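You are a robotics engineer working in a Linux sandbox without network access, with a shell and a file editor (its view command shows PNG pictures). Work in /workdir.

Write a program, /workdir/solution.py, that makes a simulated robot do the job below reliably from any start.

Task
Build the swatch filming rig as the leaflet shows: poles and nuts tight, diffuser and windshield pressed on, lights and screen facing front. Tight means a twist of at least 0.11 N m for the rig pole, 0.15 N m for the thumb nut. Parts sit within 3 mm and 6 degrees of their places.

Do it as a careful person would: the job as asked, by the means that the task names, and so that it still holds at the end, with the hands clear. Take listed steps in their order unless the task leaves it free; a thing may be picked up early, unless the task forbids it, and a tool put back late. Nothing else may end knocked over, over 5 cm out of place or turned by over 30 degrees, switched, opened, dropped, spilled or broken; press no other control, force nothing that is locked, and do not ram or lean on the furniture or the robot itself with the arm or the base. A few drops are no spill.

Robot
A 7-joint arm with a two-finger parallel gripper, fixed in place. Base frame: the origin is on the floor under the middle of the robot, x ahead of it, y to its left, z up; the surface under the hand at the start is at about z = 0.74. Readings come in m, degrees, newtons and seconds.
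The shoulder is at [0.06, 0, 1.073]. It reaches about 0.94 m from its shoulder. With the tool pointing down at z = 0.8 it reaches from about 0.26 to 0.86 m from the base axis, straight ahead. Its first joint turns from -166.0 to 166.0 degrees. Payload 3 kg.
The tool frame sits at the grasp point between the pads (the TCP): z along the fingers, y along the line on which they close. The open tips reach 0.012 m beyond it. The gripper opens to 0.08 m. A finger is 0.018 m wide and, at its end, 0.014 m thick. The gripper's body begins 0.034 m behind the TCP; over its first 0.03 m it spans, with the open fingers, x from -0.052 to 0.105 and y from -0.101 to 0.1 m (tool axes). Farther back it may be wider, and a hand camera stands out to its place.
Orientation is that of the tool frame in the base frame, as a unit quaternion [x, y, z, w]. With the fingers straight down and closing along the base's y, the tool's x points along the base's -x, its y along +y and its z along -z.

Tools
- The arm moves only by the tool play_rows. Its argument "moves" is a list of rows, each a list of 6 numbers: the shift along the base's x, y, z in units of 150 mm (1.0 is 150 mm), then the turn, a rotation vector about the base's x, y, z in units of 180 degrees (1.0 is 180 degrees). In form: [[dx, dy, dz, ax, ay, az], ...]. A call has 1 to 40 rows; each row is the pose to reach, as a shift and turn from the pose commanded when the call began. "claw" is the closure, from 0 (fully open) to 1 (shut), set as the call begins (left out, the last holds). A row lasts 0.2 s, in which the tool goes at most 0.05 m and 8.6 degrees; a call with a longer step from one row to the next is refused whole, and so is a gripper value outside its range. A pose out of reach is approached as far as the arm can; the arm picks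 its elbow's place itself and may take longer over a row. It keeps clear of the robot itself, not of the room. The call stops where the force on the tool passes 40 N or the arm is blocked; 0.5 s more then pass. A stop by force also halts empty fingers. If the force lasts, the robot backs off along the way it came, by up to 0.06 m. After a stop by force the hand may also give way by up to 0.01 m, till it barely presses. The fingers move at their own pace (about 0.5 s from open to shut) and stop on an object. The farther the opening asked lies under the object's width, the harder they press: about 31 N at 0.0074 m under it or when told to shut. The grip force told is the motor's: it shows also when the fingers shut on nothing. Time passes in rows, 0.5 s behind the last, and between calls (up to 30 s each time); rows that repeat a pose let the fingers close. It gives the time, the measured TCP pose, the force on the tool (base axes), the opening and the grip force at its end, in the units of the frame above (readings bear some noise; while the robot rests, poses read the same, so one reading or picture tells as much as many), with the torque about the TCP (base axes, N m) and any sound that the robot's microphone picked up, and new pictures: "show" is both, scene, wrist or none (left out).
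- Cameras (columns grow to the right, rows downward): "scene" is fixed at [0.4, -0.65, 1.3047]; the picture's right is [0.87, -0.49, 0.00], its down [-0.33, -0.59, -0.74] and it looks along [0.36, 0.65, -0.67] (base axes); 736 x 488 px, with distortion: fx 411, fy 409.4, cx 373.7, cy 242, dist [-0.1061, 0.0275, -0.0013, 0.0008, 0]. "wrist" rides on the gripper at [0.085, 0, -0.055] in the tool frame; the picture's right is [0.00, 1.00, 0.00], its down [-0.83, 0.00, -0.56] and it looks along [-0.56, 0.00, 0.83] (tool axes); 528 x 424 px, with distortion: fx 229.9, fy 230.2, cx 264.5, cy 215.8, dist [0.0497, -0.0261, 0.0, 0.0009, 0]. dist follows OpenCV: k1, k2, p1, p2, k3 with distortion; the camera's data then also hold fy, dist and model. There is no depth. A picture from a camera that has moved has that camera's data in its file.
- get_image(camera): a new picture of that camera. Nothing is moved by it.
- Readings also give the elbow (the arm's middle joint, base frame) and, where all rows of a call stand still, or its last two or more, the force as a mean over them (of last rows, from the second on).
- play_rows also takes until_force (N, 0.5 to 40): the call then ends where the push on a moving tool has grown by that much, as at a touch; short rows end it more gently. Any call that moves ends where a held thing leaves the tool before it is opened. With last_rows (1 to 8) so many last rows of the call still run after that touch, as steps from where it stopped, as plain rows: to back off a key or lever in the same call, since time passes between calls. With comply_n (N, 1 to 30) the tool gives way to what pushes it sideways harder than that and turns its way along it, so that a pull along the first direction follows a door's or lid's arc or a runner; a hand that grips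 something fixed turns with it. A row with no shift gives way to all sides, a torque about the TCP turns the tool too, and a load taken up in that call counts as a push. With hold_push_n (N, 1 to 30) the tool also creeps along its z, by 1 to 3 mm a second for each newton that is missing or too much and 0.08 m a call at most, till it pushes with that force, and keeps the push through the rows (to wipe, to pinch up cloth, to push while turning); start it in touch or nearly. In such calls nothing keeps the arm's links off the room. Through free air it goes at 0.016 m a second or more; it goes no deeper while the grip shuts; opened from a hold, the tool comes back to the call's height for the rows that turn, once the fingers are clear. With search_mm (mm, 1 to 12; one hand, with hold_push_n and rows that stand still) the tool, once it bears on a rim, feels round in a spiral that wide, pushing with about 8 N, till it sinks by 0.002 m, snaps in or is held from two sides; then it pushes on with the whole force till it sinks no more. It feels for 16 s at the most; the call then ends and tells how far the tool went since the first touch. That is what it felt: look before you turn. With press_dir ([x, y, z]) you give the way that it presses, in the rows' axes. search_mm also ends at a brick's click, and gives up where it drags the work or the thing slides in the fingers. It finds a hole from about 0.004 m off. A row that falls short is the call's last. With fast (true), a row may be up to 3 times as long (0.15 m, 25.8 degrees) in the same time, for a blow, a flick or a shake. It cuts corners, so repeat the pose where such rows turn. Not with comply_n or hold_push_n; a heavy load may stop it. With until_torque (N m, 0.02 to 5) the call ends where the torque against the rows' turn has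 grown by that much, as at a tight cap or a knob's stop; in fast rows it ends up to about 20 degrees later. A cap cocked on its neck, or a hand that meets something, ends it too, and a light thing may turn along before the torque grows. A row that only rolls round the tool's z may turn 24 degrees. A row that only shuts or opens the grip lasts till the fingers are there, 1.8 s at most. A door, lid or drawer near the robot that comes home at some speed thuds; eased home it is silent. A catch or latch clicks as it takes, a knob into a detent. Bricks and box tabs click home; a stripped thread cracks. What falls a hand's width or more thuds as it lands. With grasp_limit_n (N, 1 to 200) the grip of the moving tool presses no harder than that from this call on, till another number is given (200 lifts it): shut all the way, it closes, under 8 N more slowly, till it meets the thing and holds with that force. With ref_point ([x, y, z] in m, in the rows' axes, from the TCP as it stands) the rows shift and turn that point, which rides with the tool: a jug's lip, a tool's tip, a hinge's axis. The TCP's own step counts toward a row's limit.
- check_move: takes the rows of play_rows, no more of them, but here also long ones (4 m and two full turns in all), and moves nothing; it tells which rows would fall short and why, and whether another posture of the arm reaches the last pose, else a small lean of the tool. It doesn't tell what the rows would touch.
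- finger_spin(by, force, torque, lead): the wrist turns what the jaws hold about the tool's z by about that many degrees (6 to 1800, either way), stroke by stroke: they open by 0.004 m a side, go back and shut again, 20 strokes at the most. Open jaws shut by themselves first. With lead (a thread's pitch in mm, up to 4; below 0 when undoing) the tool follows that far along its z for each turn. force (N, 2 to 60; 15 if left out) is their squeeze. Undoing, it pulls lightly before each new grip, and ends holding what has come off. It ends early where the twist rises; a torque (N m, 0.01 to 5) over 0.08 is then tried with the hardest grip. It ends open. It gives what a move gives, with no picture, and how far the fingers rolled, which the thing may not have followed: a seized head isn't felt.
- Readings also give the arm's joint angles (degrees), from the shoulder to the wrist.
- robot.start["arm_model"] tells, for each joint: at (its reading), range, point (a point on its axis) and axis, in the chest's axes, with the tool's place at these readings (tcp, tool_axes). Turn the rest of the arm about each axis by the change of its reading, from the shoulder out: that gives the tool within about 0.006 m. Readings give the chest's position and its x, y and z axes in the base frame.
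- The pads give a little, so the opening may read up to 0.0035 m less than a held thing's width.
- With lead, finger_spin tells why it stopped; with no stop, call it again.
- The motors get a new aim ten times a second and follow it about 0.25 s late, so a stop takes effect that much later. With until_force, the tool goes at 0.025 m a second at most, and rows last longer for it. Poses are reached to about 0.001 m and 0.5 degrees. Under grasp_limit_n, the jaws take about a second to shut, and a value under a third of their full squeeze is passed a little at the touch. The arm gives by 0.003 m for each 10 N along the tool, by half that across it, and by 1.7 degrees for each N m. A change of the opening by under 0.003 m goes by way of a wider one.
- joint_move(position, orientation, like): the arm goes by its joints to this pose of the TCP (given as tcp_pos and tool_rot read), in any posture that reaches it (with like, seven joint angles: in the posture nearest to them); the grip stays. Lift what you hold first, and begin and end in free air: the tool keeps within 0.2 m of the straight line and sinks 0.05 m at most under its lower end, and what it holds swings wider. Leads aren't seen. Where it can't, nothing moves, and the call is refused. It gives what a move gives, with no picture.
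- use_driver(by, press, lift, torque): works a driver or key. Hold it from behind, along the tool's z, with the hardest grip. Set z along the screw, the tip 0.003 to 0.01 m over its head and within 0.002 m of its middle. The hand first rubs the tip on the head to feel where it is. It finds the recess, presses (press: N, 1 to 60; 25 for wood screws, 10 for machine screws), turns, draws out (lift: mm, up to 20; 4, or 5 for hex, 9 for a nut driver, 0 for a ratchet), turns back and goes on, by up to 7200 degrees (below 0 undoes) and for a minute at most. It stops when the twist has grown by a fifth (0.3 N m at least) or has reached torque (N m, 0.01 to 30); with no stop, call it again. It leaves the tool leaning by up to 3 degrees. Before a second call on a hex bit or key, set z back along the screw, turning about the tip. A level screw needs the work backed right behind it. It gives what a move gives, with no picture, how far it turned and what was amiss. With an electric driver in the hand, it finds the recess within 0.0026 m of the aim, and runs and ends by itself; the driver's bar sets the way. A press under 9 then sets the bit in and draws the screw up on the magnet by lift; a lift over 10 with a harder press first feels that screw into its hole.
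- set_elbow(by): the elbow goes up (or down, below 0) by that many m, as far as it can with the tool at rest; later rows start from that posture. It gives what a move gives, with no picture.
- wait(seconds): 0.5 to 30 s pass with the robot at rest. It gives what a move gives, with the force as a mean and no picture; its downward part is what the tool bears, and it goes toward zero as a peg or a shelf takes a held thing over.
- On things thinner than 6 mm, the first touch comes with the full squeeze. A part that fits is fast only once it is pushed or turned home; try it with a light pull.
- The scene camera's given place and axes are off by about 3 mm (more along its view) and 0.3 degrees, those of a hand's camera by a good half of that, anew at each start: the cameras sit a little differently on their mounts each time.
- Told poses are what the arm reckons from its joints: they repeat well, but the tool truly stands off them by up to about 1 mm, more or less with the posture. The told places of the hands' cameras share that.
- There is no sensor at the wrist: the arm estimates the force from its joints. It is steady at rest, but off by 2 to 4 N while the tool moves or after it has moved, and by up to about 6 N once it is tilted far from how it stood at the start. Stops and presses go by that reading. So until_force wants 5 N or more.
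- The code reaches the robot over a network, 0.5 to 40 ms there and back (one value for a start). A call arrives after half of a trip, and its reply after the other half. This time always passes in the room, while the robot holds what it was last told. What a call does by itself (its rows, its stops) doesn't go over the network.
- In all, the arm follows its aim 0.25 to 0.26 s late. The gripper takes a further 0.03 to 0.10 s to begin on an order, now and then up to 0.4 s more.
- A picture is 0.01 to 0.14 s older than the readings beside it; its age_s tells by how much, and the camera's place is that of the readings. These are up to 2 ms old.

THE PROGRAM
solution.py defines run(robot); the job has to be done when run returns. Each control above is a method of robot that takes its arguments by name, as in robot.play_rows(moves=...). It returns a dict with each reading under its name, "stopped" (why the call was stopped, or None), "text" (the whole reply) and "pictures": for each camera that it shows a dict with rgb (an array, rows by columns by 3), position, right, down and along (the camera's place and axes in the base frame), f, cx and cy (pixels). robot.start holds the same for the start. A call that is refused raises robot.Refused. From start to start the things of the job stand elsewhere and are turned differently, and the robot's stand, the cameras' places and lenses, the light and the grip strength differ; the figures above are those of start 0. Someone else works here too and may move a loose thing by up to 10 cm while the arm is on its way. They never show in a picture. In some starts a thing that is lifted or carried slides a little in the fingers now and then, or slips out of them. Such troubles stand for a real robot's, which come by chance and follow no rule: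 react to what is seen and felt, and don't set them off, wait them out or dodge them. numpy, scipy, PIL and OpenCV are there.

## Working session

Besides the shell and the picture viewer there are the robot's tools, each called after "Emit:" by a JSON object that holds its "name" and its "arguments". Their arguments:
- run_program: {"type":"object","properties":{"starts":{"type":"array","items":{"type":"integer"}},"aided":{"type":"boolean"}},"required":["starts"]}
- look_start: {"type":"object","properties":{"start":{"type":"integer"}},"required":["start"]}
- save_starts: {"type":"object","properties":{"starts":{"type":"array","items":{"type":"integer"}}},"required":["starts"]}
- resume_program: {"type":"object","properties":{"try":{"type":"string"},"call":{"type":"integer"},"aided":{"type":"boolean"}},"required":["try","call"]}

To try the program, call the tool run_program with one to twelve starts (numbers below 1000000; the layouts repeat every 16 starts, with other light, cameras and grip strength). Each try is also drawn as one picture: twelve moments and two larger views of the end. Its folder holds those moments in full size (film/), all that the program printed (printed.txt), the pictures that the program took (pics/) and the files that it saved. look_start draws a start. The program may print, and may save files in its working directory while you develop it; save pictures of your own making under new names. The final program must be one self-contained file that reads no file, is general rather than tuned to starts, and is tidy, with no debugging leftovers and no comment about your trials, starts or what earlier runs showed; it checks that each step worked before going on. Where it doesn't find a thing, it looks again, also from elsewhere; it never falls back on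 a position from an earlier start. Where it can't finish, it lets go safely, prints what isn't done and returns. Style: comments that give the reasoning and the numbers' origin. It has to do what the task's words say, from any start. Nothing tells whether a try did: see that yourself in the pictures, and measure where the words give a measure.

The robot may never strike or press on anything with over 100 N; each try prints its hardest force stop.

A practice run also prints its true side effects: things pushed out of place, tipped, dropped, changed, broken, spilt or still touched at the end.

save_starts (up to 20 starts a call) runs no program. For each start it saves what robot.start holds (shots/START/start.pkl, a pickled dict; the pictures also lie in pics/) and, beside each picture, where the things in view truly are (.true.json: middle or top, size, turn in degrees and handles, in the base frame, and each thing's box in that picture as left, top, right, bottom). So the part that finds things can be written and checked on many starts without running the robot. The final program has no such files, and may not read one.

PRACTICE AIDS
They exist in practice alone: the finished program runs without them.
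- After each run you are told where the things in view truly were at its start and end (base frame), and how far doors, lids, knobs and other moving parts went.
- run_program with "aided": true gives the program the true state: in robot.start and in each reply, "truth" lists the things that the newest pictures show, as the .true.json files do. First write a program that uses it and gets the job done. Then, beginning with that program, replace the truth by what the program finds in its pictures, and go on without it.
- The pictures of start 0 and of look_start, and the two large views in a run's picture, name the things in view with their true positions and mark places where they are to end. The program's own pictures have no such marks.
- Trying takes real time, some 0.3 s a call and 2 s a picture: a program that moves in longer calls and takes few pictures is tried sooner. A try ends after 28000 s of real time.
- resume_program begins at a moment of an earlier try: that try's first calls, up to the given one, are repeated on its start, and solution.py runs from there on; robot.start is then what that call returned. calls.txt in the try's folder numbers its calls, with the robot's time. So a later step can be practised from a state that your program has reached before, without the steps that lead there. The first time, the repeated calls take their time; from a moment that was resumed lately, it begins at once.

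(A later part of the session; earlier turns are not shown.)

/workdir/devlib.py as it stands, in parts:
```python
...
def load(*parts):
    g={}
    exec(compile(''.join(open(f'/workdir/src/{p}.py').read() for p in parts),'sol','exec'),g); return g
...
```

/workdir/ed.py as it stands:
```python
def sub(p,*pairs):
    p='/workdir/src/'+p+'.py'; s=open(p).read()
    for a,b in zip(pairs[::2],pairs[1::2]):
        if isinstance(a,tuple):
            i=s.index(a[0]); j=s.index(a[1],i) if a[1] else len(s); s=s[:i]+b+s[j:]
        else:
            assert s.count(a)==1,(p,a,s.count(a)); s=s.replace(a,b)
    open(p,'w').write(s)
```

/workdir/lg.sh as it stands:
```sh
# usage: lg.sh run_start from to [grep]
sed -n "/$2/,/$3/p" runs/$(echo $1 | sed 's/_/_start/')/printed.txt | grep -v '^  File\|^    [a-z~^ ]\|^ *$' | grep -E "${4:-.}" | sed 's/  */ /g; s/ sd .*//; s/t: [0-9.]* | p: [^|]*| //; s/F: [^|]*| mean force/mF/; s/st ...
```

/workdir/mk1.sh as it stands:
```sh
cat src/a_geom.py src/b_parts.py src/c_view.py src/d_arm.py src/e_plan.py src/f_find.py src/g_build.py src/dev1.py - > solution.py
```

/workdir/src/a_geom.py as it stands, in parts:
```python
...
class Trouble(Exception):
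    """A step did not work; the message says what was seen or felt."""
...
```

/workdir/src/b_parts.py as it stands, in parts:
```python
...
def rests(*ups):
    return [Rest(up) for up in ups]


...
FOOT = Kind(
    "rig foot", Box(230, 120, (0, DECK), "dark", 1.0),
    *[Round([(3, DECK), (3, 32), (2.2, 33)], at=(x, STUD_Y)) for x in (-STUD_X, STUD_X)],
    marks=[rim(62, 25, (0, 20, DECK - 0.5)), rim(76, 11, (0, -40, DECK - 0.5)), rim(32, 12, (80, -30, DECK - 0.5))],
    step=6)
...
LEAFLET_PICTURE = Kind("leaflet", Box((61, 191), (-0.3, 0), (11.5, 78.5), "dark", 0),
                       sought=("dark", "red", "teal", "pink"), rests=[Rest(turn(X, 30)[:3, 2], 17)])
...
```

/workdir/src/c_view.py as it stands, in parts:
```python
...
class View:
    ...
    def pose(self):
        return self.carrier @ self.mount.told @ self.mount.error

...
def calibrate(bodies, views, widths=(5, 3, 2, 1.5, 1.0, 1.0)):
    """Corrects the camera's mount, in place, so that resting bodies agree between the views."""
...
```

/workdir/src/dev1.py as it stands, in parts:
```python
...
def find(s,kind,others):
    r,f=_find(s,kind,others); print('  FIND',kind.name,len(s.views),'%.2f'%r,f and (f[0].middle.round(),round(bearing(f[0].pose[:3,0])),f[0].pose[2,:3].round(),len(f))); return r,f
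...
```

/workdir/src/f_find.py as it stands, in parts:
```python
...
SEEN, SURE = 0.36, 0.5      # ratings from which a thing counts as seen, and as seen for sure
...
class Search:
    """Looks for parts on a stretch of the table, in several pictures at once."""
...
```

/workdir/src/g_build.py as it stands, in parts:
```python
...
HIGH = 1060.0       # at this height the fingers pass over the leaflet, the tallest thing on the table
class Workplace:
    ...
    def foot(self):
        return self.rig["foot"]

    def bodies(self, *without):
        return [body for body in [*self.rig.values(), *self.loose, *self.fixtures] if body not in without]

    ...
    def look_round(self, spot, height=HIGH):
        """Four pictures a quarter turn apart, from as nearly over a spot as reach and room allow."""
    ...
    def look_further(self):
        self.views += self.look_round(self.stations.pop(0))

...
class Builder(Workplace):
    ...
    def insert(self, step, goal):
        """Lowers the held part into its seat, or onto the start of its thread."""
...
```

```bash
cd /workdir && sed -n 1,260p src/g_build.py
```

```text
# ----------------------------------------------------------------------------- looking about

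HIGH = 1060.0       # at this height the fingers pass over the leaflet, the tallest thing on the table


class Workplace:
    """What is known of the things on the table, and how the arm gets about and looks at them."""

    def __init__(self, robot):
        self.robot, self.arm, self.kinematics = robot, Arm(robot), Kinematics(robot.start)
        self.mount = Mount(robot.start["pictures"]["wrist"], self.arm.pose)
        self.rig, self.loose, self.fixtures = {}, [], []
        self.borders, self.clutter = [], np.zeros((0, 3))
        self.held, self.width = None, 0
        self.views, self.stations = [], []

    @property
    def foot(self):
        return self.rig["foot"]

    def bodies(self, *without):
        return [body for body in [*self.rig.values(), *self.loose, *self.fixtures] if body not in without]

    def room(self, *without):
        return Room(self.kinematics, self.bodies(*without), self.borders, self.clutter)

    def check(self, arrived=True):
        if self.held and self.arm.gap < max(self.width - 6, 1.2):
            raise Trouble(f"the {self.held.shape.name} slipped out of the grip")
        if not arrived:
            raise Trouble(f"the arm fell short ({self.arm.reply['stopped']})")

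    def move(self, pose, step=30.0, **options):
        self.check(self.arm.move(pose, step, **options))

    def swing(self, pose, posture, halvings=3):
        """Goes by the joints. A long move, or one that the arm won't make, is made in halves."""
        arm = self.arm
        if np.abs(posture - arm.joints).max() < 130:
            arrived = arm.swing(pose, posture)
            self.check(arrived or (halvings and not arm.reply["stopped"]))
            if arrived:
                return
            halvings -= 1
        middle = (arm.joints + posture) / 2
        self.swing(self.kinematics.forward(middle[None])[0][0], middle, halvings)
        self.swing(pose, posture, halvings)

    def travel(self, pose, posture):
        arm = self.arm
        posture = self.kinematics.follow(pose, posture)[0][0]
        stops = self.room().route(arm.pose, arm.joints, pose, posture, round(arm.gap), self.held)
        if stops is None:
            raise Trouble("there is no clear way for the arm")
        for stop in stops:
            self.swing(*stop)

    def look(self):
        picture = self.robot.get_image(camera="wrist")["pictures"]["wrist"]
        riders = [Body(hand_in_view(round(self.arm.gap)), np.eye(4))] + [self.held] * bool(self.held)
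        return View(picture, self.mount, self.arm.pose, [Body(b.shape, self.arm.pose @ b.pose) for b in riders])

    def look_again(self, body, views, **options):
        """One more picture of a body, from another side."""
        target = thinned(body.points, body.shape.radius / 2)
        stop = self.room().viewpoint(target, views, round(self.arm.gap), self.bodies(body), **options)
        if stop:
            self.travel(*stop)
        return self.look()

    def look_round(self, spot, height=HIGH):
        """Four pictures a quarter turn apart, from as nearly over a spot as reach and room allow."""
        shoulder, room, views = self.kinematics.shoulder, self.room(), []
        spot = spot * (X + Y) + height * Z
        handy = shoulder + 450 * unit((self.foot.middle - shoulder) * (X + Y) if self.rig else X)
        places = [spot + part * (handy - spot) * (X + Y) + up * Z for part in spread(0, 1, 0.1) for up in range(0, 200, 30)]
        places.sort(key=lambda place: norm(place - spot))
        rolls = self.kinematics.limits[:, 6].mean() + np.array([-135, -45, 45, 135])
        for roll in rolls[::1 if self.arm.joints[6] < rolls.mean() else -1]:
            poses = np.array([shift(place) @ turn(Z, bearing(place - shoulder) - roll) @ DOWN for place in places])
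            postures, ease = self.kinematics.inverse(poses)
            usable = (ease > 0.6) & (room.clearance(poses, postures, round(self.arm.gap), self.held) >= AMPLE)
            if usable.any():
                self.travel(poses[usable.argmax()], postures[usable.argmax()])
                views.append(self.look())
        return views

    def look_further(self):
        self.views += self.look_round(self.stations.pop(0))

    def sight(self, kind, others):
        """Finds a thing (with any holder), looking from further stations until it shows well enough."""
        while True:
            rating, found = Search(self.views, (400, 0), 900, self.borders).find(kind, others)
            # With few pictures a look-alike is easily taken for it.
            if rating > (SURE if self.stations and len(self.views) < 12 else SEEN):
                return found
            if not self.stations:
                raise Trouble(f"the {kind.name} is nowhere to be seen")
            self.look_further()

    def find_part(self, kind):
        holders = [body for body in self.fixtures if any(body.shape is rest.holder for rest in kind.rests)]
        part, *holder = self.sight(kind, self.bodies(*holders))
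        self.loose.append(part)
        if holder:
            self.fixtures = [body for body in self.fixtures if body not in holders] + holder

    def find_missing(self):
        """Finds the parts still wanted, the showy ones first, so that they aren't taken for the pale ones."""
        for kind in (RING_LIGHT, BAR, PHONE, FILL_LIGHT, FILTER, NUT, WINDSHIELD, MICROPHONE, REMOTE, BATTERY, POLE,
                     DIFFUSER):
            known = sum(body.shape is kind for body in self.bodies() + [self.held] * bool(self.held))
            for _ in range(sum(step.kind is kind for step in STEPS) - known):
                self.find_part(kind)

    def stations_along_table(self):
        right, back = turn(Z, bearing(self.fixtures[0].pose[:3, 0]))[:3, :2].T
        return [self.fixtures[0].pose[:3, 3] + x * right - y * back
                for x, y in ((-280, 200), (230, 150), (480, 230), (0, 380), (0, 80), (350, 420), (-300, 420), (450, 0))]

    def survey(self):
        """Finds the foot, the leaflet, the table's edges and the parts, and calibrates the camera."""
        scene = self.robot.start["pictures"]["scene"]
        self.arm.move_by(max(HIGH - self.arm.pose[2, 3], 0) * Z, gap=FULL_GAP)
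        self.views = [View(scene, Mount(scene, np.eye(4)), np.eye(4))]
        self.stations = [self.arm.pose[:3, 3]] + [450 * turn(Z, by)[:3, 0] for by in (0, 35, -35)]
        self.look_further()
        self.rig["foot"], = self.sight(FOOT, [])
        over_foot = self.look_round(self.foot.middle)
        self.views = self.views[1:] + over_foot
        self.rig["foot"], = self.sight(FOOT, [])
        calibrate([self.foot], over_foot)

        picture, = self.sight(LEAFLET_PICTURE, self.bodies())
        leaflet = Body(LEAFLET, picture.pose)
        fit([picture, leaflet], self.views, (2, 2, 1, 0, 0, 1.5), self.bodies())
        self.fixtures, self.borders = [leaflet], table_borders(self.views, leaflet, self.foot)
        self.stations = self.stations_along_table()
        for _ in range(3):
            self.look_further()
        self.find_missing()
        self.clutter = other_things(self.views, self.bodies(), self.borders)

        # Pictures from two heights tell the camera's place from its tilt; close ones also tell the foot's front.
        self.views = self.look_round(self.foot.middle, 900)
        before = self.foot.middle
        self.find_rig()
        calibrate([self.foot], self.views + over_foot * bool(norm(self.foot.middle - before) < 6))

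    def still_there(self, bodies):
        """Whether the newest pictures show some bodies about where they were; if so, they are set right."""
        first, others = Body(bodies[0].shape, bodies[0].pose), self.bodies(bodies[0])
        views = [view for view in best_views(first, self.views, others, 4) if self.in_plain_view(bodies[0], view, 520)]
        if views:
            if settle([first], views, others) < SEEN:
                return False
            change = first.pose @ inv(bodies[0].pose)
            for body in bodies:
                body.pose = change @ body.pose
        return True

    def in_plain_view(self, body, view, reach):
        return norm(view.eye - body.middle) < reach and view.sees(body.points[:30], self.bodies(body)).mean() > 0.6

    def find_rig(self):
        if not self.still_there(list(self.rig.values())):
            change = self.sight(FOOT, self.bodies(*self.rig.values()))[0].pose @ inv(self.foot.pose)
            for body in self.rig.values():
                body.pose = change @ body.pose

    def take_stock(self, near):
        """Checks where the things about a spot are, and finds any that are missing."""
        self.views, self.stations = [], [near, *self.stations_along_table()]
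        self.look_further()
        self.find_rig()
        self.loose = [part for part in self.loose if self.still_there([part])]
        self.find_missing()

    def confirm(self, body, view):
        """Checks that a body shows where it is expected."""
        shifts = np.mgrid[-4:5:2, -4:5:2, :1].reshape(3, -1).T
        if self.in_plain_view(body, view, 400) and rate(body, [view], self.bodies(), shifts).max() < GONE:
            raise Trouble(f"the {body.shape.name} is no longer where it was")


# ----------------------------------------------------------------------------- the work

# Distances and directions by which a part is tried beside its measured place; the fits have 0.5 mm of play.
PECKS = [(0, 0)] + [(0.9, by) for by in (0, 180, 60, 240, 120, 300)] + [
    (1.8, by + back) for by in (0, 30, 150, 60, 120, 90) for back in (0, 180)]


class Builder(Workplace):
    def __init__(self, robot):
        super().__init__(robot)
        self.seats, self.rig_views, self.bias = {"foot": np.eye(4)}, [], np.zeros(6)

    def approach(self, part, plan):
        """Brings the open fingers to a part, measuring it anew at each stage."""
        arm = self.arm

        def tool(back=0.0, up=0.0):
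            return shift(up * Z) @ part.pose @ plan.tool @ shift(-back * Z)

        def measure(view):
            self.confirm(part, view)
            views.append(view)
            turnable = yaw_sector(part.shape, part.pose[2, :3]) > 90
            fit([part], views, (3, 3, 0.4, 0, 0, 4 * turnable), self.bodies())

        views, foreseen = [], self.look()
        foreseen.carrier, foreseen.covers = tool(BACK_OFF), [Body(hand_in_view(round(arm.gap)), tool(BACK_OFF))]
        measure(self.look_again(part, [foreseen]))
        arm.stay(gap=plan.gap)
        self.travel(tool(BACK_OFF, 50), plan.posture)
        measure(self.look())
        self.move(tool(BACK_OFF), 17)
        measure(self.look())
        arm.move(tool(), 4, until_force=8)
        try:
            self.check(norm(difference(arm.pose, tool())[0]) < 2.5)
            measure(self.look())
        except Trouble:
            self.back_off()
            raise
        arm.move(tool())

    def back_off(self):
        """Draws the fingers back and lifts them; returns the pictures from on the way."""
        self.arm.move(self.arm.aim @ shift(-BACK_OFF * Z), 13)
        views = [self.look()]
        self.arm.move_by(50 * Z)
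        return views + [self.look()]

    def let_go(self):
        self.held = None
        self.arm.stay(gap=opening(self.width))
        return self.back_off()

    def shove(self, body, plan):
        arm = self.arm
        self.approach(body, plan)
        start = arm.pose
        arm.move_by(plan.way, 4, until_force=20)
        body.pose = shift(difference(start, arm.pose)[0] * (X + Y) - 7 * unit(plan.way)) @ body.pose
        arm.move_by(-5 * unit(plan.way))
        self.back_off()
        self.rig_views = []
        self.take_stock(body.middle)

    def pick(self, part, plan):
        arm, self.width = self.arm, plan.gap - 2 * SLACK
        self.approach(part, plan)
        for _ in range(3):
            # A stop by force halts the fingers too.
            if arm.stay(2, gap=0, grasp_limit_n=60):
                break
```

```bash
cd /workdir && sed -n 260,520p src/g_build.py; cat u0.py
```

```text
                break
        if not max(plan.width - 4.5, 1.2) < arm.gap < max(plan.width, self.width) + 3:
            gap = arm.gap
            self.let_go()
            raise Trouble(f"the fingers shut to {gap:.1f} mm on the {part.shape.name}")
        # The pads centre and align the part; it keeps only its errors within their plane.
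        error = inv(arm.pose) @ part.pose @ plan.tool
        self.held = Body(part.shape, shift(error[:3, 3] * (X + Z)) @ turn(rotvec(error) * Y) @ inv(plan.grasp))
        self.width = max(plan.width, arm.gap)
        self.loose.remove(part)
        self.bias = self.seen_in_hand(self.look())
        self.move(shift(35 * Z) @ arm.aim, 9)

    def seen_in_hand(self, view):
        """By how much the held part seems to be off its place in the hand, in the tool's axes."""
        hand, part = view.covers
        view.covers = [hand]
        moved = fit([Body(part.shape, hand.pose @ self.held.pose)], [view], (2, 0.3, 2, 0.2, 2, 0.2), self.bodies(),
                    hand.pose[:3, :3], hand.pose[:3, 3])
        view.covers = [hand, part]
        return moved

    def allow_for_sliding(self, views):
        slid = [self.seen_in_hand(view) - self.bias for view in views]
        self.note("slid", slid)

    def aim_at(self, goal):
        """Of the turns in which the held part fits its goal, the handiest: its cost, pose and the arm's posture."""
        goals = goal @ self.held.shape.alike
        costs, postures = self.room().costs(goals @ inv(self.held.pose), opening(self.width))
        return costs.min(), goals[costs.argmin()], postures[costs.argmin()]

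    def bring(self, goal, out, height):
        """Carries the held part to a height off its goal; returns the goal as turned, and the last pictures."""
        cost, goal, posture = self.aim_at(goal)
        if np.isinf(cost):
            raise Trouble(f"the {self.held.shape.name} can't be placed as it is held")
        self.travel(shift((height + 35) * out) @ goal @ inv(self.held.pose), posture)
        views = [self.look()]
        self.arm.move_by(-35 * out, 5, until_force=8)
        views.append(self.look())
        self.allow_for_sliding(views)
        return goal, views

    def measure_rig(self):
        """Brings the whole rig into line with the pictures taken since it was last touched."""
        level = shift(*self.foot.pose[:2, 3], TABLE) @ turn(Z, bearing(self.foot.pose[:3, 0])) @ inv(self.foot.pose)
        for body in self.rig.values():
            body.pose = level @ body.pose
        fit(list(self.rig.values()), self.rig_views, (3, 3, 0.4, 0, 0, 2), self.bodies())

    def put_on(self, step):
        """Takes the held part to its seat on the rig, fastens it and checks that it stays there."""
        out = -self.foot.pose[:3, 1] if step.kind is DIFFUSER else Z
        goal, views = self.bring(self.foot.pose @ step.seat, out, step.entry + 10)
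        seat = inv(self.foot.pose) @ goal
        self.confirm(self.foot, views[0])
        self.rig_views += views
        self.measure_rig()
        guides = [self.rig[name] for name in step.guides]
        fit(guides, self.rig_views, (0.5, 0.5, 0.1, 0, 0, 0.5), self.bodies(), widths=(1.5, 1.2, 1))
        goal = guides[0].pose @ inv(self.seats[step.guides[0]]) @ seat
        try:
            if step.kind is DIFFUSER:
                self.press_diffuser(goal)
            else:
                self.insert(step, goal)
        except Trouble:
            self.arm.move_by((step.entry + 15) * out, 4)
            raise
        if step.torque:
            self.screw(step)
        self.rig_views = self.let_go()
        part = self.rig[step.name] = Body(step.kind, goal)
        self.seats[step.name] = seat
        self.rig_views.append(self.look_again(part, self.rig_views))
        self.measure_rig()
        self.note("left", goal)
        found = Body(step.kind, part.pose)
        fit([found], self.rig_views, (2, 2, 2, 2, 2, 2), self.bodies(part))
        if rate(found, self.rig_views, self.bodies(part)) < GONE:
            del self.rig[step.name]
            raise Trouble(f"the {step.name} didn't stay in its place")

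    def insert(self, step, goal):
        """Lowers the held part into its seat, or onto the start of its thread."""
        arm, snaps = self.arm, self.arm.snaps
        seated = goal @ inv(self.held.pose)

        def lower(force):
            arm.move_by((seated[2, 3] - 6 - arm.aim[2, 3]) * Z, 1.2, until_force=force)
            self.check()
            self.note("down", goal)
            return (arm.pose @ self.held.pose - goal)[2, 3]

        # A part that lands on the rim is tried again a little to the side; sliding it would drag the rig.
        rim_height = step.entry
        for radius, direction in PECKS:
            aside = radius * turn(Z, direction)[:3, :3] @ np.cross(Z, seated[:3, 1])
            arm.move_by((seated[2, 3] + rim_height + 2.5 - arm.aim[2, 3]) * Z, 4)
            self.move(shift(aside + (rim_height + 2.5) * Z) @ seated, 4)
            height = lower(6)
            if height < rim_height - 1.3:
                break
            rim_height = max(rim_height, height - 1)
        else:
            raise Trouble(f"the {step.name} didn't go in")
        if not step.torque:
            for force in (10, 18):
                height = lower(force)
                if arm.snaps > snaps if step.kind is WINDSHIELD else height - rim_height + step.entry < 2.5:
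                    return
            raise Trouble(f"the {step.name} stopped {height:.1f} mm short of its seat")

    def press_diffuser(self, goal):
        """Presses the diffuser on until it snaps. The ring light leans back about its peg meanwhile."""
        arm, snaps, ring = self.arm, self.arm.snaps, self.rig["ring light"]
        lever = RING_PEG_END - PEG_LENGTH / 2
        right, up, out = ring.pose[:3, :3].T

        def path(*depths):
            # The wrist gives a little, so that the faces meet 0.7 mm in.
            return [nudged(shift(aside - min(depth, 0.7) * out) @ goal, 0, -np.degrees(max(depth, 0) / lever) * right,
                           carry(ring.pose, (0, -lever, 9))) @ inv(self.held.pose) for depth in depths]

        for radius, direction in PECKS[:1] + PECKS[7:]:
            aside = 0.8 * radius * turn(out, direction)[:3, :3] @ right
            self.move(*path(-5), 3)
            arm.play(path(*spread(-5, 15, 0.8)))
            for depth in range(20, 41, 5):
                if not arm.play(path(*spread(depth - 5, depth, 0.8), depth, depth)) or arm.snaps > snaps:
                    break
            self.note("down", goal)
            arm.play(line(arm.aim, *path(depth - 1)) + path(*spread(0 if arm.snaps > snaps else -5, depth - 1, 1.5)[::-1]))
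            self.check()
            if arm.snaps > snaps:
                return
        raise Trouble("the diffuser didn't snap on")

    def screw(self, step):
        """Turns the held part until it is tight: in long strokes if the hand has room to sweep all round."""
        arm, home = self.arm, self.arm.aim
        poses = np.array([home @ turn(Z, by) for by in range(0, 360, 10)])
        postures = self.kinematics.follow(poses, arm.joints)[0]
        roomy = self.room().clearance(poses, postures, opening(self.width)).min() > 4
        # A nut takes seven turns, a pole three.
        for _ in range(6 if roomy else 100):
            stopped = arm.spin(1500 if roomy else 40, step.torque)
            self.note("spin", home @ self.held.pose)
            if stopped:
                break
            if not roomy:
                arm.move(shift((arm.aim - home)[2, 3] * Z) @ home)
        if "torque asked for" not in str(stopped):
            self.let_go()
            raise Trouble(f"the {step.name} didn't come tight ({stopped})")

    def set_down(self, target):
        kind = self.held.shape
        target, _ = self.bring(target, Z, 8)
        self.arm.move(shift(-0.5 * Z) @ target @ inv(self.held.pose), 1, until_force=5)
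        self.check()
        self.note("set", target)
        self.loose.append(Body(kind, target))
        self.let_go()

    def put_away(self):
        """Sets what is held, or still hangs in the fingers, down on a free spot."""
        kind, room = self.held.shape, self.room()
        if self.arm.gap < 1.2:
            self.held = None
            return
        if self.arm.gap < self.width - 6:
            # It has slid down to a thinner end, such as a pole's stud.
            top = Body(kind, self.arm.pose @ self.held.pose).points[:, 2].max()
            self.held.pose = inv(self.arm.pose) @ shift((self.arm.pose[2, 3] - top) * Z) @ self.arm.pose @ self.held.pose
            self.width = self.arm.gap
        for ups in (kind.steady, [rest.up for rest in kind.rests]):
            targets = [shift(*spot, 0) @ turn(Z, yaw) @ kind.resting(up)
                       for spot in room.free_spots(kind.radius) for up in ups for yaw in range(0, 360, 30)]
            options = [self.aim_at(target)[:2] for target in targets if room.box_gaps(target[None], kind)[0].min() > 12]
            cost, target = min(options, key=lambda option: option[0], default=(np.inf, None))
            if np.isfinite(cost):
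                return self.set_down(target)
        raise Trouble(f"there is no place to set the {kind.name} down")

    def measure_peg(self, microphone):
        """Finds how the standing microphone's square peg is turned; it shows only from low down."""
        views = [self.look()]
        for _ in range(3):
            views.append(self.look_again(microphone, views, elevations=(20, 30)))
            self.confirm(microphone, views[-1])
            fit([microphone], views[1:], (3, 3, 0.4, 0, 0, 0), self.bodies())
        self.note("peg", microphone)

    def make_room_for_screwing(self):
        """Shoves the foot by a few cm if the hand can't stand upright over both its studs."""
        def cost_at(pose):
            return sum(room.grasp_costs(step.kind, pose @ step.seat, False, True)[0].min() for step in STEPS if step.torque)

        room = self.room(self.foot)
        if cost_at(self.foot.pose) > 2 * AWKWARD:
            plan = plan_shove(room, self.foot, cost_at, 40)
            if plan.cost < cost_at(self.foot.pose):
                self.shove(self.foot, plan)

    def advance(self, steps):
        """Makes one move towards the first of a panel's steps that can be taken without much bother."""
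        options = []
        for step in steps:
            options += [(plan_transfer(self.room(part), part, self.foot.pose @ step.seat, bool(step.torque)), step, part)
                        for part in self.loose if part.shape is step.kind and self.prepare(part)]
            plan, chosen, part = min(options, key=lambda option: option[0].cost)
            if plan.cost < 5 * AWKWARD:
                break
        if np.isinf(plan.cost):
            raise Trouble(f"the hand can't get at the {chosen.name} or its place")
        if plan.way is not None:
            return self.shove(part, plan)
        self.pick(part, plan)
        return self.put_on(chosen) if plan.target is None else self.set_down(plan.target)

    def prepare(self, part):
        if part.shape is MICROPHONE and part.pose[2, 2] > 0.9:
            self.measure_peg(part)
        return True

    def recover(self):
        """Frees the hand and finds out how things stand now."""
        near, self.rig_views = self.arm.pose[:3, 3], []
        if self.held:
            self.put_away()
        self.arm.stay(gap=FULL_GAP)
        self.take_stock(near)

    def build(self, panel):
        troubled = False
        for _ in range(8 * len(panel)):
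            steps = [step for step in panel if step.name not in self.rig]
            if not steps:
                return
            try:
                if troubled:
                    self.recover()
                troubled = False
                if len(self.rig) == 1:
                    self.make_room_for_screwing()
                self.advance(steps)
            except Trouble as trouble:
                print(f"Trying again: {trouble}.")
                troubled = True
        raise Trouble("too many tries have failed")
from devlib import *; import time,os
from mont import mont,up
PARTS=['a_geom','b_parts','c_view','d_arm','e_plan']+(['f_find'] if os.path.exists('src/f_find.py') else [])
G=load(*PARTS); globals().update(G)
np.set_printoptions(precision=2,suppress=True,linewidth=200)
KINDS={k.name:k for k in G.values() if isinstance(k,Kind)}
SHAPES={n:k for n,k in G.items() if isinstance(k,Shape) and n.isupper()}
NAME={id(k):n for n,k in SHAPES.items()}
W2=pickle.load(open('worlds2.pkl','rb'))
def world(i): return [Body(SHAPES[n],p) for n,p in W2[i%16][0]]
def survey(st,cal=True):
    S=loadall(SURV[st]); V=[]; m=None
    for c in S:
        if c['tag']=='scene': v=View(c,Mount(c,np.eye(4)),np.eye(4))
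        else:
            T=told_pose(dict(tcp_pos=c['tcp'],tool_rot=c['rot'])); m=m or Mount(c,T); v=View(c,m,T,[Body(hand_in_view(80),T)])
        v.tag=c['tag']; v.truth=c['truth']; V.append(v)
    if cal:
        p=f'/tmp/mount{st}.npy'
        if os.path.exists(p): m.error[:]=np.load(p)
        else: calibrate([b for b in world(st) if b.shape is FOOT],[v for v in V if v.tag in('high','low')]); np.save(p,m.error)
    return V
def build_views(run):
    out=[]
    for c in loadall(f'runs/{run.replace("_","_start")}/shots.pkl'):
        m=Mount(c,c['tool']); m.told=c['mount']
        cov=[Body(hand_in_view(round(c['gap'])),c['tool'])]+([Body(SHAPES[c['held'][0]],c['tool']@c['held'][1])] if c['held'] else [])
        v=View(c,m,c['tool'],cov); v.n=c['n']; v.truth=c['truth']; v.bodies=[Body(SHAPES[n],p) for n,p in c['bodies']]; v.held=c['held'] and cov[1]; out.append(v)
    return out
def face(v,pose,o,ex,ey,xr,yr,s=6,grid=10,gamma=.6):
    A,B=np.meshgrid(np.arange(xr[0],xr[1],1/s),np.arange(yr[1],yr[0],-1/s))
    P=carry(pose,np.array(o)+A[...,None]*ex+B[...,None]*ey)
    im=(np.clip(cv2.remap(v.rgb,v.project(P),None,cv2.INTER_CUBIC)*.85,0,1)**gamma*255).astype(np.uint8)
    for x in range(int(np.ceil(xr[0]/grid))*grid,xr[1],grid):
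        for y in range(int(np.ceil(yr[0]/grid))*grid,yr[1],grid): cv2.drawMarker(im,(int((x-xr[0])*s),int((yr[1]-y)*s)),(0,255,0),0,4)
        cv2.putText(im,str(x),(int((x-xr[0])*s)-8,12),0,0.35,(0,255,255))
    for y in range(int(np.ceil(yr[0]/grid))*grid,yr[1],grid): cv2.putText(im,str(y),(0,int((yr[1]-y)*s)+4),0,0.35,(0,255,255))
    return im
def plan_view(B,bo=(),cl=np.zeros((0,3)),c=None,half=560,s=0.6,label=''):
    c=[b for b in B if b.shape is FOOT][0].middle if c is None else c; n=int(2*half*s); im=np.full((n,n,3),255,np.uint8)
    def px(P): return np.c_[(c[1]-P[:,1]+half)*s,(c[0]-P[:,0]+half)*s].astype(int)
    def put(P,f):
        P=P[np.argsort(P[:,2])]
        for p,z in zip(px(P),P[:,2]): cv2.circle(im,(int(p[0]),int(p[1])),1,f(min((z-740)/160,1)),-1)
    put(np.concatenate([b.points for b in B]),lambda h:(int(170-170*h),int(170-170*h),int(170+85*h)))
    put(cl,lambda h:(255,int(200-200*h),0)); put(np.array([[60,0,900.]]),lambda h:(0,160,0))
    for nn,o in bo:
        p=px(np.array([nn*o+k*2000*np.cross(Z,nn) for k in(-1,1)])); cv2.line(im,tuple(map(int,p[0])),tuple(map(int,p[1])),(0,160,0))
    cv2.putText(im,label,(4,16),0,.6,(0,0,0)); return im
```

```bash
cd /workdir && ls runs | tail -12; for s in 34 35 41 46; do echo == $s; sh lg.sh 019_$s "" "ZZZ" "." 150 | head -40; done; cat devlib.py; cat r3.sh; ls shots
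```

```text
014_start4
015_start1
015_start13
015_start2
015_start4
016_start13
017_start13
018_start1
019_start34
019_start35
019_start41
019_start46
== 34
== 35
== 41
== 46
import pickle,sys
def load(*parts):
    g={}
    exec(compile(''.join(open(f'/workdir/src/{p}.py').read() for p in parts),'sol','exec'),g); return g
import numpy as np,cv2
def overlay(view,bodies,centre,half,size=520,gamma=0.5,dots=True):
    c=view.project(np.array(centre,float)[None])[0]; h=half*view.focal[0]/np.linalg.norm(view.eye-centre); s=size/(2*h)
    M=np.array([[s,0,size/2-s*c[0]],[0,s,size/2-s*c[1]]])
    im=cv2.warpAffine((np.clip(view.rgb*0.85,0,1)**gamma*255).astype(np.uint8),M,(size,size),flags=cv2.INTER_CUBIC)
    for b in bodies:
        Ti=np.linalg.inv(b.pose); p,a,_,o=b.shape.outline(Ti[:3,:3]@view.eye+Ti[:3,3]); p=p@b.pose[:3,:3].T+b.pose[:3,3]
        ok=view.sees(p).all(1)
        for st,oo,k in zip(view.project(p),o,ok):
            for u in st:
                if k: cv2.circle(im,tuple(int(round(x*16)) for x in M@[u[0],u[1],1]),14,(255,0,0) if oo else (0,255,0),-1,cv2.LINE_AA,4)
    return im
def loadall(p):
    f=open(p,'rb');o=[]
    while 1:
        try:
            o.append(pickle.load(f))
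            if o[-1]['rgb'].ndim<3: o[-1]['rgb']=cv2.imdecode(o[-1]['rgb'],1)
        except EOFError:return o
import glob
SURV={int(p.split('start')[1].split('/')[0]):p for p in glob.glob('/workdir/runs/01[01]_*/shots.pkl')}
export OMP_NUM_THREADS=1 OPENBLAS_NUM_THREADS=1; python3 u3.py $1 16 17 18 19 20 21 22 > o1.txt 2>&1 & python3 u3.py $1 23 24 25 26 28 29 30 > o2.txt 2>&1; wait; cat o1.txt o2.txt
0
1
10
11
12
13
14
15
2
3
4
5
6
7
8
9sed: -e expression #1, char 0: no previous regular expression
sed: -e expression #1, char 0: no previous regular expression
sed: -e expression #1, char 0: no previous regular expression
sed: -e expression #1, char 0: no previous regular expression
```

```bash
cd /workdir && python3 - <<'E'
import pickle,json,glob,numpy as np
for st in range(16):
    try: d=pickle.load(open(f'shots/{st}/start.pkl','rb'))
    except Exception as e: print(st,e); continue
    fs=glob.glob(f'shots/{st}/pics/*true.json')
    T={}
    for f in fs:
        j=json.load(open(f))
        for t in (j if isinstance(j,list) else j.get('things',j)):
            T.setdefault(t['name'],(t,[]))[1].append(f.split('_')[-1][0])
    f=T.get('rig foot'); l=[v for k,v in T.items() if 'leaflet' in k]
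    print(st,np.round(1000*np.array(d['tcp_pos'])),np.round(1000*np.array(d['pictures']['scene']['position'])),f and (np.round(1000*np.array(f[0]['centre']))[:2],f[0]['yaw'],f[1]), l and (np.round(1000*np.array(l[0][0]['centre']))[:2],l[0][0]['yaw']))
E
```

```text
0 [ 372. -223. 1066.] [ 400. -650. 1305.] (array([484.,   2.]), 160.0, ['w', 's']) []
1 [477.  88. 995.] [ 220. -500. 1305.] (array([599., -84.]), -89.0, ['w', 's']) []
2 [ 353.  404. 1028.] [ 220. -500. 1465.] (array([503., 347.]), 49.0, ['w', 's']) []
3 [ 354. -286. 1070.] [  50. -500. 1305.] (array([ 427., -122.]), 9.0, ['w', 's']) []
4 [ 448.    4. 1076.] [ 400. -650. 1465.] (array([470., 153.]), -19.0, ['w', 's']) []
5 [ 462.   -2. 1044.] [  50.  500. 1465.] (array([459., 370.]), 80.0, ['w', 's']) []
6 [ 401. -319. 1019.] [  50. -650. 1305.] (array([627., -55.]), -93.0, ['w', 's']) []
7 [493. 258. 988.] [ 400.  650. 1465.] (array([445., 379.]), 82.0, ['w', 's']) []
8 [ 539.  -23. 1022.] [  50. -500. 1465.] (array([612., -39.]), -84.0, ['w', 's']) []
9 [ 425.  -88. 1032.] [  50. -500. 1305.] (array([576., 375.]), -48.0, ['w', 's']) []
10 [ 379.   39. 1085.] [  50. -650. 1465.] (array([512., 378.]), 120.0, ['w', 's']) []
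11 [ 393.  119. 1049.] [ 400. -650. 1465.] (array([595.,   3.]), -77.0, ['w', 's']) []
12 [ 513.   20. 1033.] [ 220.  650. 1305.] (array([620., 491.]), -48.0, ['w', 's']) []
13 [ 186. -385. 1032.] [ 400. -650. 1305.] (array([ 543., -210.]), 156.0, ['w', 's']) []
14 [ 302. -358. 1033.] [ 400. -500. 1305.] (array([ 457., -201.]), -123.0, ['w', 's']) []
15 [ 307.  410. 1004.] [ 400. -500. 1465.] (array([431., 356.]), -107.0, ['w', 's']) []
```

```bash
cd /workdir && sed -i 's#^sed -n "/$2/,/$3/p"#sed -n "/${2:-.}/,/${3:-ZZZ}/p"#' lg.sh; for s in 34 35 41 46; do echo == $s; sh lg.sh 019_$s "" "" "." 130 | head -30; done
```

```text
== 34
 FIND rig foot 5 0.50 (([-449., 91., 757.]), 22, array([-0., -0., 1.]), 1)
 ! 11 joint_move F: [0.9, -3.8, -1.3] | gap: 0.08 | stops so far: 1, the hardest at 53 N | stopped: the force on the tool passed i
Traceback (most recent call last):
<run_path>.Trouble: the arm fell short (the force on the tool passed its limit at 53 N (the readings are from after the stop); the
== 35
 FIND rig foot 5 0.45 (([ 426., -125., 756.]), 9, array([-0., -0., 1.]), 1)
 FIND rig foot 9 0.37 (([ 424., -121., 756.]), 6, array([-0., -0., 1.]), 1)
 FIND rig foot 13 0.38 (([ 426., -119., 756.]), 9, array([-0., 0., 1.]), 1)
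 FIND rig foot 16 0.40 (([ 426., -119., 756.]), 9, array([-0., 0., 1.]), 1)
 FIND leaflet 16 0.81 (([ 826., -196., 786.]), -89, array([-0., -1., 1.]), 1)
 fit LEAFLET_PICTURE 2 16 [-0.1 -0.18 0.61 0. -0. -0.39]
 FIND ring light 28 0.62 (([663., 95., 749.]), -92, array([-0., 0., 1.]), 1)
 FIND cross bar 28 0.70 (([ 705., -122., 748.]), 83, array([-0., 0., -1.]), 1)
 FIND phone 28 0.56 (([ 754., -406., 819.]), -92, array([0., 0., 1.]), 2)
 FIND fill light 28 0.63 (([ 611., -274., 781.]), -106, array([-0., -0., 1.]), 2)
 FIND colour filter 28 0.59 (([ 729., -297., 769.]), 106, array([ 0., -0., 1.]), 2)
 FIND thumb nut 28 0.73 (([ 540., -290., 748.]), 0, array([-0., -0., 1.]), 1)
 FIND thumb nut 28 0.68 (([ 452., -317., 748.]), 0, array([-0., -0., 1.]), 1)
 FIND foam windshield 28 0.71 (([ 594., -407., 758.]), 0, array([-0., -0., 1.]), 1)
 FIND microphone 28 0.50 (([ 806., -313., 775.]), 89, array([-0., -0., 1.]), 1)
 FIND shutter remote 28 0.54 (([ 680., -553., 765.]), -4, array([ 0., -0., 1.]), 1)
 FIND battery pack 28 0.50 (([ 545., -554., 757.]), 86, array([0., 0., 1.]), 1)
 FIND rig pole 28 0.60 (([493., 175., 790.]), 0, array([ 0., -0., 1.]), 1)
 FIND rig pole 28 0.59 (([512., 228., 790.]), 0, array([0., 0., 1.]), 1)
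 FIND diffuser ring 28 0.61 (([696., 268., 745.]), 0, array([-0., -0., 1.]), 1)
mount [ 2.28 0.07 -3.12] [-0.29 0.15 0.01] 2553 65 19:25:53
 confirm 69 phone=53 *micro=45
Traceback (most recent call last):
NameError: name 'GONE' is not defined. Did you mean: 'PHONE'?
== 41
 FIND rig foot 5 0.58 (([573., 374., 756.]), -48, array([0., 0., 1.]), 1)
 FIND rig foot 8 0.62 (([575., 376., 756.]), -48, array([ 0., -0., 1.]), 1)
 FIND leaflet 8 0.79 (([841., 420., 786.]), -45, array([ 0., -1., 1.]), 1)
 fit LEAFLET_PICTURE 2 8 [ 0.02 0.01 0.44 0. 0. -0.2 ]
 FIND ring light 20 0.58 (([468., 573., 749.]), -40, array([-0., -0., 1.]), 1)
 FIND cross bar 20 0.68 (([665., 471., 748.]), 138, array([-0., -0., 1.]), 1)
 FIND phone 20 0.52 (([936., 269., 819.]), -53, array([-0., 0., 1.]), 2)
 FIND fill light 20 0.63 (([751., 237., 781.]), -38, array([-0., -0., 1.]), 2)
 FIND colour filter 20 0.52 (([785., 334., 769.]), 158, array([0., 0., 1.]), 2)
 FIND thumb nut 20 0.67 (([558., 157., 748.]), 0, array([0., 0., 1.]), 1)
 FIND thumb nut 20 0.66 (([700., 193., 748.]), 0, array([0., 0., 1.]), 1)
 FIND foam windshield 20 0.67 (([822., 178., 758.]), 0, array([0., 0., 1.]), 1)
 FIND microphone 20 0.71 (([412., 268., 775.]), 25, array([-0., 0., 1.]), 1)
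 FIND shutter remote 20 0.50 (([773., 42., 765.]), 16, array([ 0., -0., 1.]), 1)
 FIND battery pack 20 0.45 (([496., 189., 757.]), 106, array([-0., 0., 1.]), 1)
 FIND rig pole 20 0.69 (([328., 438., 790.]), 0, array([-0., 0., 1.]), 1)
 FIND rig pole 20 0.64 (([261., 501., 790.]), 0, array([0., 0., 1.]), 1)
 FIND diffuser ring 20 0.63 (([328., 640., 745.]), 0, array([ 0., -0., 1.]), 1)
mount [-1.39 -1.11 -2.46] [-0.14 0.13 0.12] 2984 49 19:25:23
 confirm 53 *micro=65 pole=59
Traceback (most recent call last):
NameError: name 'GONE' is not defined. Did you mean: 'PHONE'?
== 46
 FIND rig foot 5 0.49 (([ 458., -201., 756.]), -122, array([-0., -0., 1.]), 1)
 FIND rig foot 9 0.47 (([ 458., -200., 756.]), -122, array([-0., -0., 1.]), 1)
 ! 20 joint_move F: [0.9, -0.6, 1.2] | gap: 0.08 | stops so far: 1, the hardest at 40 N | stopped: the force on the tool passed it
Traceback (most recent call last):
<run_path>.Trouble: the arm fell short (the force on the tool passed its limit at 40 N (the readings are from after the stop); the
```

```bash
cd /workdir && python3 - <<'E'
from ed import sub
sub('f_find','SEEN, SURE = 0.36, 0.5      # ratings from which a thing counts as seen, and as seen for sure',
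 '# Ratings under which a thing counts as gone, and from which as seen and as seen for sure.\nGONE, SEEN, SURE = 0.2, 0.36, 0.5')
sub('b_parts','rests=rests(Z, Y, -Z), steady=[Z, Y], turns=2','rests=rests(Z, Y), steady=[Z, Y], turns=2')
sub('g_build',('    def look_further(self):','    def find_part'),'''    def look_further(self):
        station = self.stations.pop(0)
        self.views += self.look_round(station, max(station[2], HIGH))

    def sight(self, kind, others, enough=1.0):
        """Finds a thing (with any holder), looking from further stations until it shows well enough."""
        while True:
            rating, found = Search(self.views, (400, 0), 900, self.borders).find(kind, others)
            # With few pictures a look-alike is easily taken for it.
            if rating > min(enough, SURE if self.stations and len(self.views) < 12 else SEEN):
                return found
            if not self.stations:
                raise Trouble(f"the {kind.name} is nowhere to be seen")
            self.look_further()

''',('        self.stations = [self.arm.pose[:3, 3]] +','        leaflet = Body'),'''        # Until the walls are known, the hand only goes over its own start and over the foot, which lies ahead.
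        self.stations, self.borders = [self.arm.pose[:3, 3] + up * Z for up in (0, 100, 200)], [(-X, -150)]
        self.look_further()
        # Before calibration the pictures agree poorly, but nothing else is as large and dark as the foot.
        self.rig["foot"], = self.sight(FOOT, [], enough=0.3)
        over_foot = self.look_round(self.foot.middle)
        self.views = self.views[1:] + over_foot
        self.rig["foot"], = self.sight(FOOT, [], enough=0.3)
        calibrate([self.foot], over_foot)

        self.stations.insert(0, self.arm.pose[:3, 3] + 150 * Z)
        picture, = self.sight(LEAFLET_PICTURE, self.bodies())
''')
E
sh mk1.sh <<'E'
CHEAT=True
E
python3 -c "import solution"
```

```text
(no output)
```

Emit:
{"name": "run_program", "arguments": {"starts": [27,31,34,35], "aided": true}}

```text
start 27: the program ran to its end; ended at 1085 s after 543 calls; force stops 0; side effects: none; picture: runs/020_start27/film.png
truly, at the start (base frame, m): rig foot middle [0.595, 0.003, 0.756], turned -77.0 degrees; cross bar middle [0.74, 0.017, 0.748], turned -98.0 degrees; ring light middle [0.665, 0.215, 0.749], turned -90.0 degrees; microphone middle [0.436, 0.046, 0.774], turned 121.0 degrees; fill light middle [0.612, -0.245, 0.781], turned -100.0 degrees; colour filter middle [0.685, -0.202, 0.769], turned -92.0 degrees; shutter remote middle [0.661, -0.312, 0.765], turned 84.0 degrees; battery pack middle [0.836, -0.311, 0.757], turned 100.0 degrees; phone middle [0.728, -0.31, 0.819], turned -90.0 degrees; rig pole middle [0.425, 0.277, 0.789], turned -103.0 degrees; rig pole middle [0.493, 0.211, 0.789], turned -104.0 degrees; thumb nut middle [0.457, -0.121, 0.747], turned 105.0 degrees; thumb nut middle [0.502, -0.218, 0.747],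 turned -92.0 degrees; diffuser ring middle [0.607, 0.396, 0.745], turned 64.0 degrees; foam windshield middle [0.551, -0.315, 0.757], turned -139.0 degrees
truly, at the end (base frame, m): rig foot middle [0.595, 0.003, 0.756], turned -76.0 degrees; cross bar middle [0.74, 0.017, 0.748], turned -98.0 degrees; ring light middle [0.665, 0.215, 0.749], turned -90.0 degrees; microphone middle [0.436, 0.046, 0.774], turned 121.0 degrees; fill light middle [0.612, -0.245, 0.781], turned -100.0 degrees; colour filter middle [0.685, -0.202, 0.769], turned -92.0 degrees; shutter remote middle [0.661, -0.312, 0.765], turned 84.0 degrees; battery pack middle [0.836, -0.311, 0.757], turned 100.0 degrees; phone middle [0.728, -0.31, 0.819], turned -90.0 degrees; rig pole middle [0.646, -0.083, 0.814], turned 136.0 degrees; rig pole middle [0.602, 0.102, 0.814], turned -103.0 degrees; thumb nut middle [0.457, -0.121, 0.747], turned 105.0 degrees; thumb nut middle [0.502, -0.218, 0.747], turned -92.0 degrees; diffuser ring middle [0.607, 0.396, 0.745], turned 64.0 degrees; foam windshield middle [0.551, -0.315, 0.757], turned -139.0 degrees; filter holder middle [0.685, -0.202, 0.749], turned -92.0 degrees

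start 31: the program ran to its end; ended at 4233 s after 1725 calls; force stops 0; side effects: rig diffuser is still touched; picture: runs/020_start31/film.png
truly, at the start (base frame, m): rig foot middle [0.431, 0.356, 0.756], turned -107.0 degrees; cross bar middle [0.548, 0.472, 0.748], turned -44.0 degrees; ring light middle [0.389, 0.623, 0.749], turned -45.0 degrees; microphone middle [0.557, 0.191, 0.774], turned 176.0 degrees; fill light middle [0.664, 0.289, 0.781], turned -45.0 degrees; colour filter middle [0.661, 0.469, 0.769], turned -56.0 degrees; shutter remote middle [0.799, 0.268, 0.765], turned 105.0 degrees; battery pack middle [0.793, 0.066, 0.757], turned 163.0 degrees; phone middle [0.845, 0.341, 0.819], turned -68.0 degrees; rig pole middle [0.292, 0.544, 0.789], turned -22.0 degrees; rig pole middle [0.214, 0.479, 0.789], turned -39.0 degrees; thumb nut middle [0.573, 0.299, 0.747], turned -172.0 degrees; thumb nut middle [0.501, 0.227, 0.747], turned -79.0 degrees; diffuser ring middle [0.318, 0.824, 0.745], turned 97.0 degrees; foam windshield middle [0.752, 0.246, 0.757], turned -65.0 degrees; parts block middle [0.645, 0.31, 0.749], turned -45.0 degrees
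truly, at the end (base frame, m): rig foot middle [0.43, 0.356, 0.756], turned -107.0 degrees; cross bar middle [0.459, 0.348, 0.847], turned -107.0 degrees; ring light middle [0.584, 0.307, 0.77], turned -108.0 degrees; microphone middle [0.477, 0.406, 0.877], turned -107.0 degrees; fill light middle [0.441, 0.292, 0.878], turned -107.0 degrees; colour filter middle [0.432, 0.294, 0.901], turned -107.0 degrees; shutter remote middle [0.799, 0.268, 0.765], turned 105.0 degrees; battery pack middle [0.449, 0.35, 0.769], turned -107.0 degrees; phone middle [0.845, 0.341, 0.819], turned -68.0 degrees; rig pole middle [0.431, 0.257, 0.814], turned 34.0 degrees; thumb nut middle [0.487, 0.438, 0.863], turned -34.0 degrees; thumb nut middle [0.431, 0.257, 0.863], turned 86.0 degrees; diffuser ring middle [0.421, 0.358, 0.986], turned -90.0 degrees; foam windshield middle [0.477, 0.406, 0.905], turned 68.0 degrees; parts block middle [0.645, 0.31, 0.749], turned -45.0 degrees; filter holder middle [0.662, 0.469, 0.749], turned -56.0 degrees

start 34: the program ran to its end; ended at 1586 s after 701 calls; force stops 0; side effects: none; picture: runs/020_start34/film.png
truly, at the start (base frame, m): rig foot middle [0.503, 0.347, 0.756], turned 49.0 degrees; cross bar middle [0.65, 0.531, 0.748], turned 113.0 degrees; ring light middle [0.456, 0.649, 0.749], turned -48.0 degrees; microphone middle [0.367, 0.424, 0.774], turned 117.0 degrees; fill light middle [0.695, 0.301, 0.781], turned -46.0 degrees; colour filter middle [0.8, 0.399, 0.769], turned -16.0 degrees; shutter remote middle [0.672, 0.09, 0.765], turned -7.0 degrees; battery pack middle [0.816, 0.096, 0.757], turned -94.0 degrees; phone middle [0.898, 0.339, 0.819], turned -77.0 degrees; rig pole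 middle [0.332, 0.473, 0.789], turned -6.0 degrees; rig pole middle [0.242, 0.617, 0.789], turned -24.0 degrees; thumb nut middle [0.577, 0.25, 0.747], turned -70.0 degrees; thumb nut middle [0.524, 0.215, 0.747], turned -33.0 degrees; diffuser ring middle [0.381, 0.805, 0.745], turned -110.0 degrees; foam windshield middle [0.643, 0.211, 0.757], turned -18.0 degrees; parts block middle [0.677, 0.322, 0.749], turned -46.0 degrees
truly, at the end (base frame, m): rig foot middle [0.502, 0.348, 0.756], turned 49.0 degrees; cross bar middle [0.479, 0.368, 0.847], turned -130.0 degrees; ring light middle [0.347, 0.499, 0.76], turned 15.0 degrees; microphone middle [0.44, 0.323, 0.877], turned -131.0 degrees; fill light middle [0.519, 0.413, 0.878], turned 50.0 degrees; colour filter middle [0.526, 0.406, 0.901], turned 50.0 degrees; shutter remote middle [0.672, 0.09, 0.765], turned -7.0 degrees; battery pack middle [0.486, 0.361, 0.769], turned -131.0 degrees; phone middle [0.898, 0.339, 0.819], turned -77.0 degrees; rig pole middle [0.541, 0.44, 0.814], turned 73.0 degrees; rig pole middle [0.417, 0.296, 0.814], turned -121.0 degrees; thumb nut middle [0.541, 0.44, 0.863], turned 103.0 degrees; thumb nut middle [0.417, 0.296, 0.863], turned -9.0 degrees; diffuser ring middle [0.326, 0.553, 0.745], turned -3.0 degrees; foam windshield middle [0.44, 0.323, 0.905], turned -44.0 degrees; remote rest middle [0.865, 0.179, 0.748], turned -45.0 degrees

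start 35: the program ran to its end; ended at 784 s after 348 calls; force stops 1, the hardest at 40 N; side effects: none; picture: runs/020_start35/film.png
truly, at the start (base frame, m): rig foot middle [0.427, -0.122, 0.756], turned 9.0 degrees; cross bar middle [0.705, -0.122, 0.748], turned -97.0 degrees; ring light middle [0.662, 0.095, 0.749], turned -92.0 degrees; microphone middle [0.806, -0.313, 0.774], turned -13.0 degrees; fill light middle [0.611, -0.273, 0.781], turned -106.0 degrees; colour filter middle [0.728, -0.296, 0.769], turned -75.0 degrees; shutter remote middle [0.68, -0.552, 0.765], turned -6.0 degrees; battery pack middle [0.546, -0.552, 0.757], turned -92.0 degrees; phone middle [0.753, -0.406, 0.819], turned -92.0 degrees; rig pole middle [0.512, 0.228, 0.789], turned -59.0 degrees; rig pole middle [0.493, 0.175, 0.789], turned -129.0 degrees; thumb nut middle [0.54, -0.29, 0.747], turned -106.0 degrees; thumb nut middle [0.452, -0.317, 0.747], turned -90.0 degrees; diffuser ring middle [0.695, 0.269, 0.745], turned 17.0 degrees; foam windshield middle [0.595, -0.407, 0.757], turned -80.0 degrees; parts block middle [0.62, -0.247, 0.749], turned -106.0 degrees
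truly, at the end (base frame, m): rig foot middle [0.427, -0.124, 0.756], turned 9.0 degrees; cross bar middle [0.705, -0.122, 0.748], turned -97.0 degrees; ring light middle [0.662, 0.095, 0.749], turned -92.0 degrees; microphone middle [0.806, -0.313, 0.774], turned -13.0 degrees; fill light middle [0.611, -0.273, 0.781], turned -106.0 degrees; colour filter middle [0.728, -0.296, 0.769], turned -75.0 degrees; shutter remote middle [0.68, -0.552, 0.765], turned -6.0 degrees; battery pack middle [0.424, -0.104, 0.769], turned 9.0 degrees; phone middle [0.753, -0.406, 0.819], turned -92.0 degrees; rig pole middle [0.516, -0.079, 0.814], turned -141.0 degrees; rig pole middle [0.493, 0.175, 0.789], turned -129.0 degrees; thumb nut middle [0.54, -0.29, 0.747], turned -106.0 degrees; thumb nut middle [0.452, -0.317, 0.747], turned -90.0 degrees; diffuser ring middle [0.695, 0.269, 0.745], turned 17.0 degrees; foam windshield middle [0.595, -0.407, 0.757], turned -80.0 degrees; parts block middle [0.62, -0.247, 0.749], turned -106.0 degrees
```

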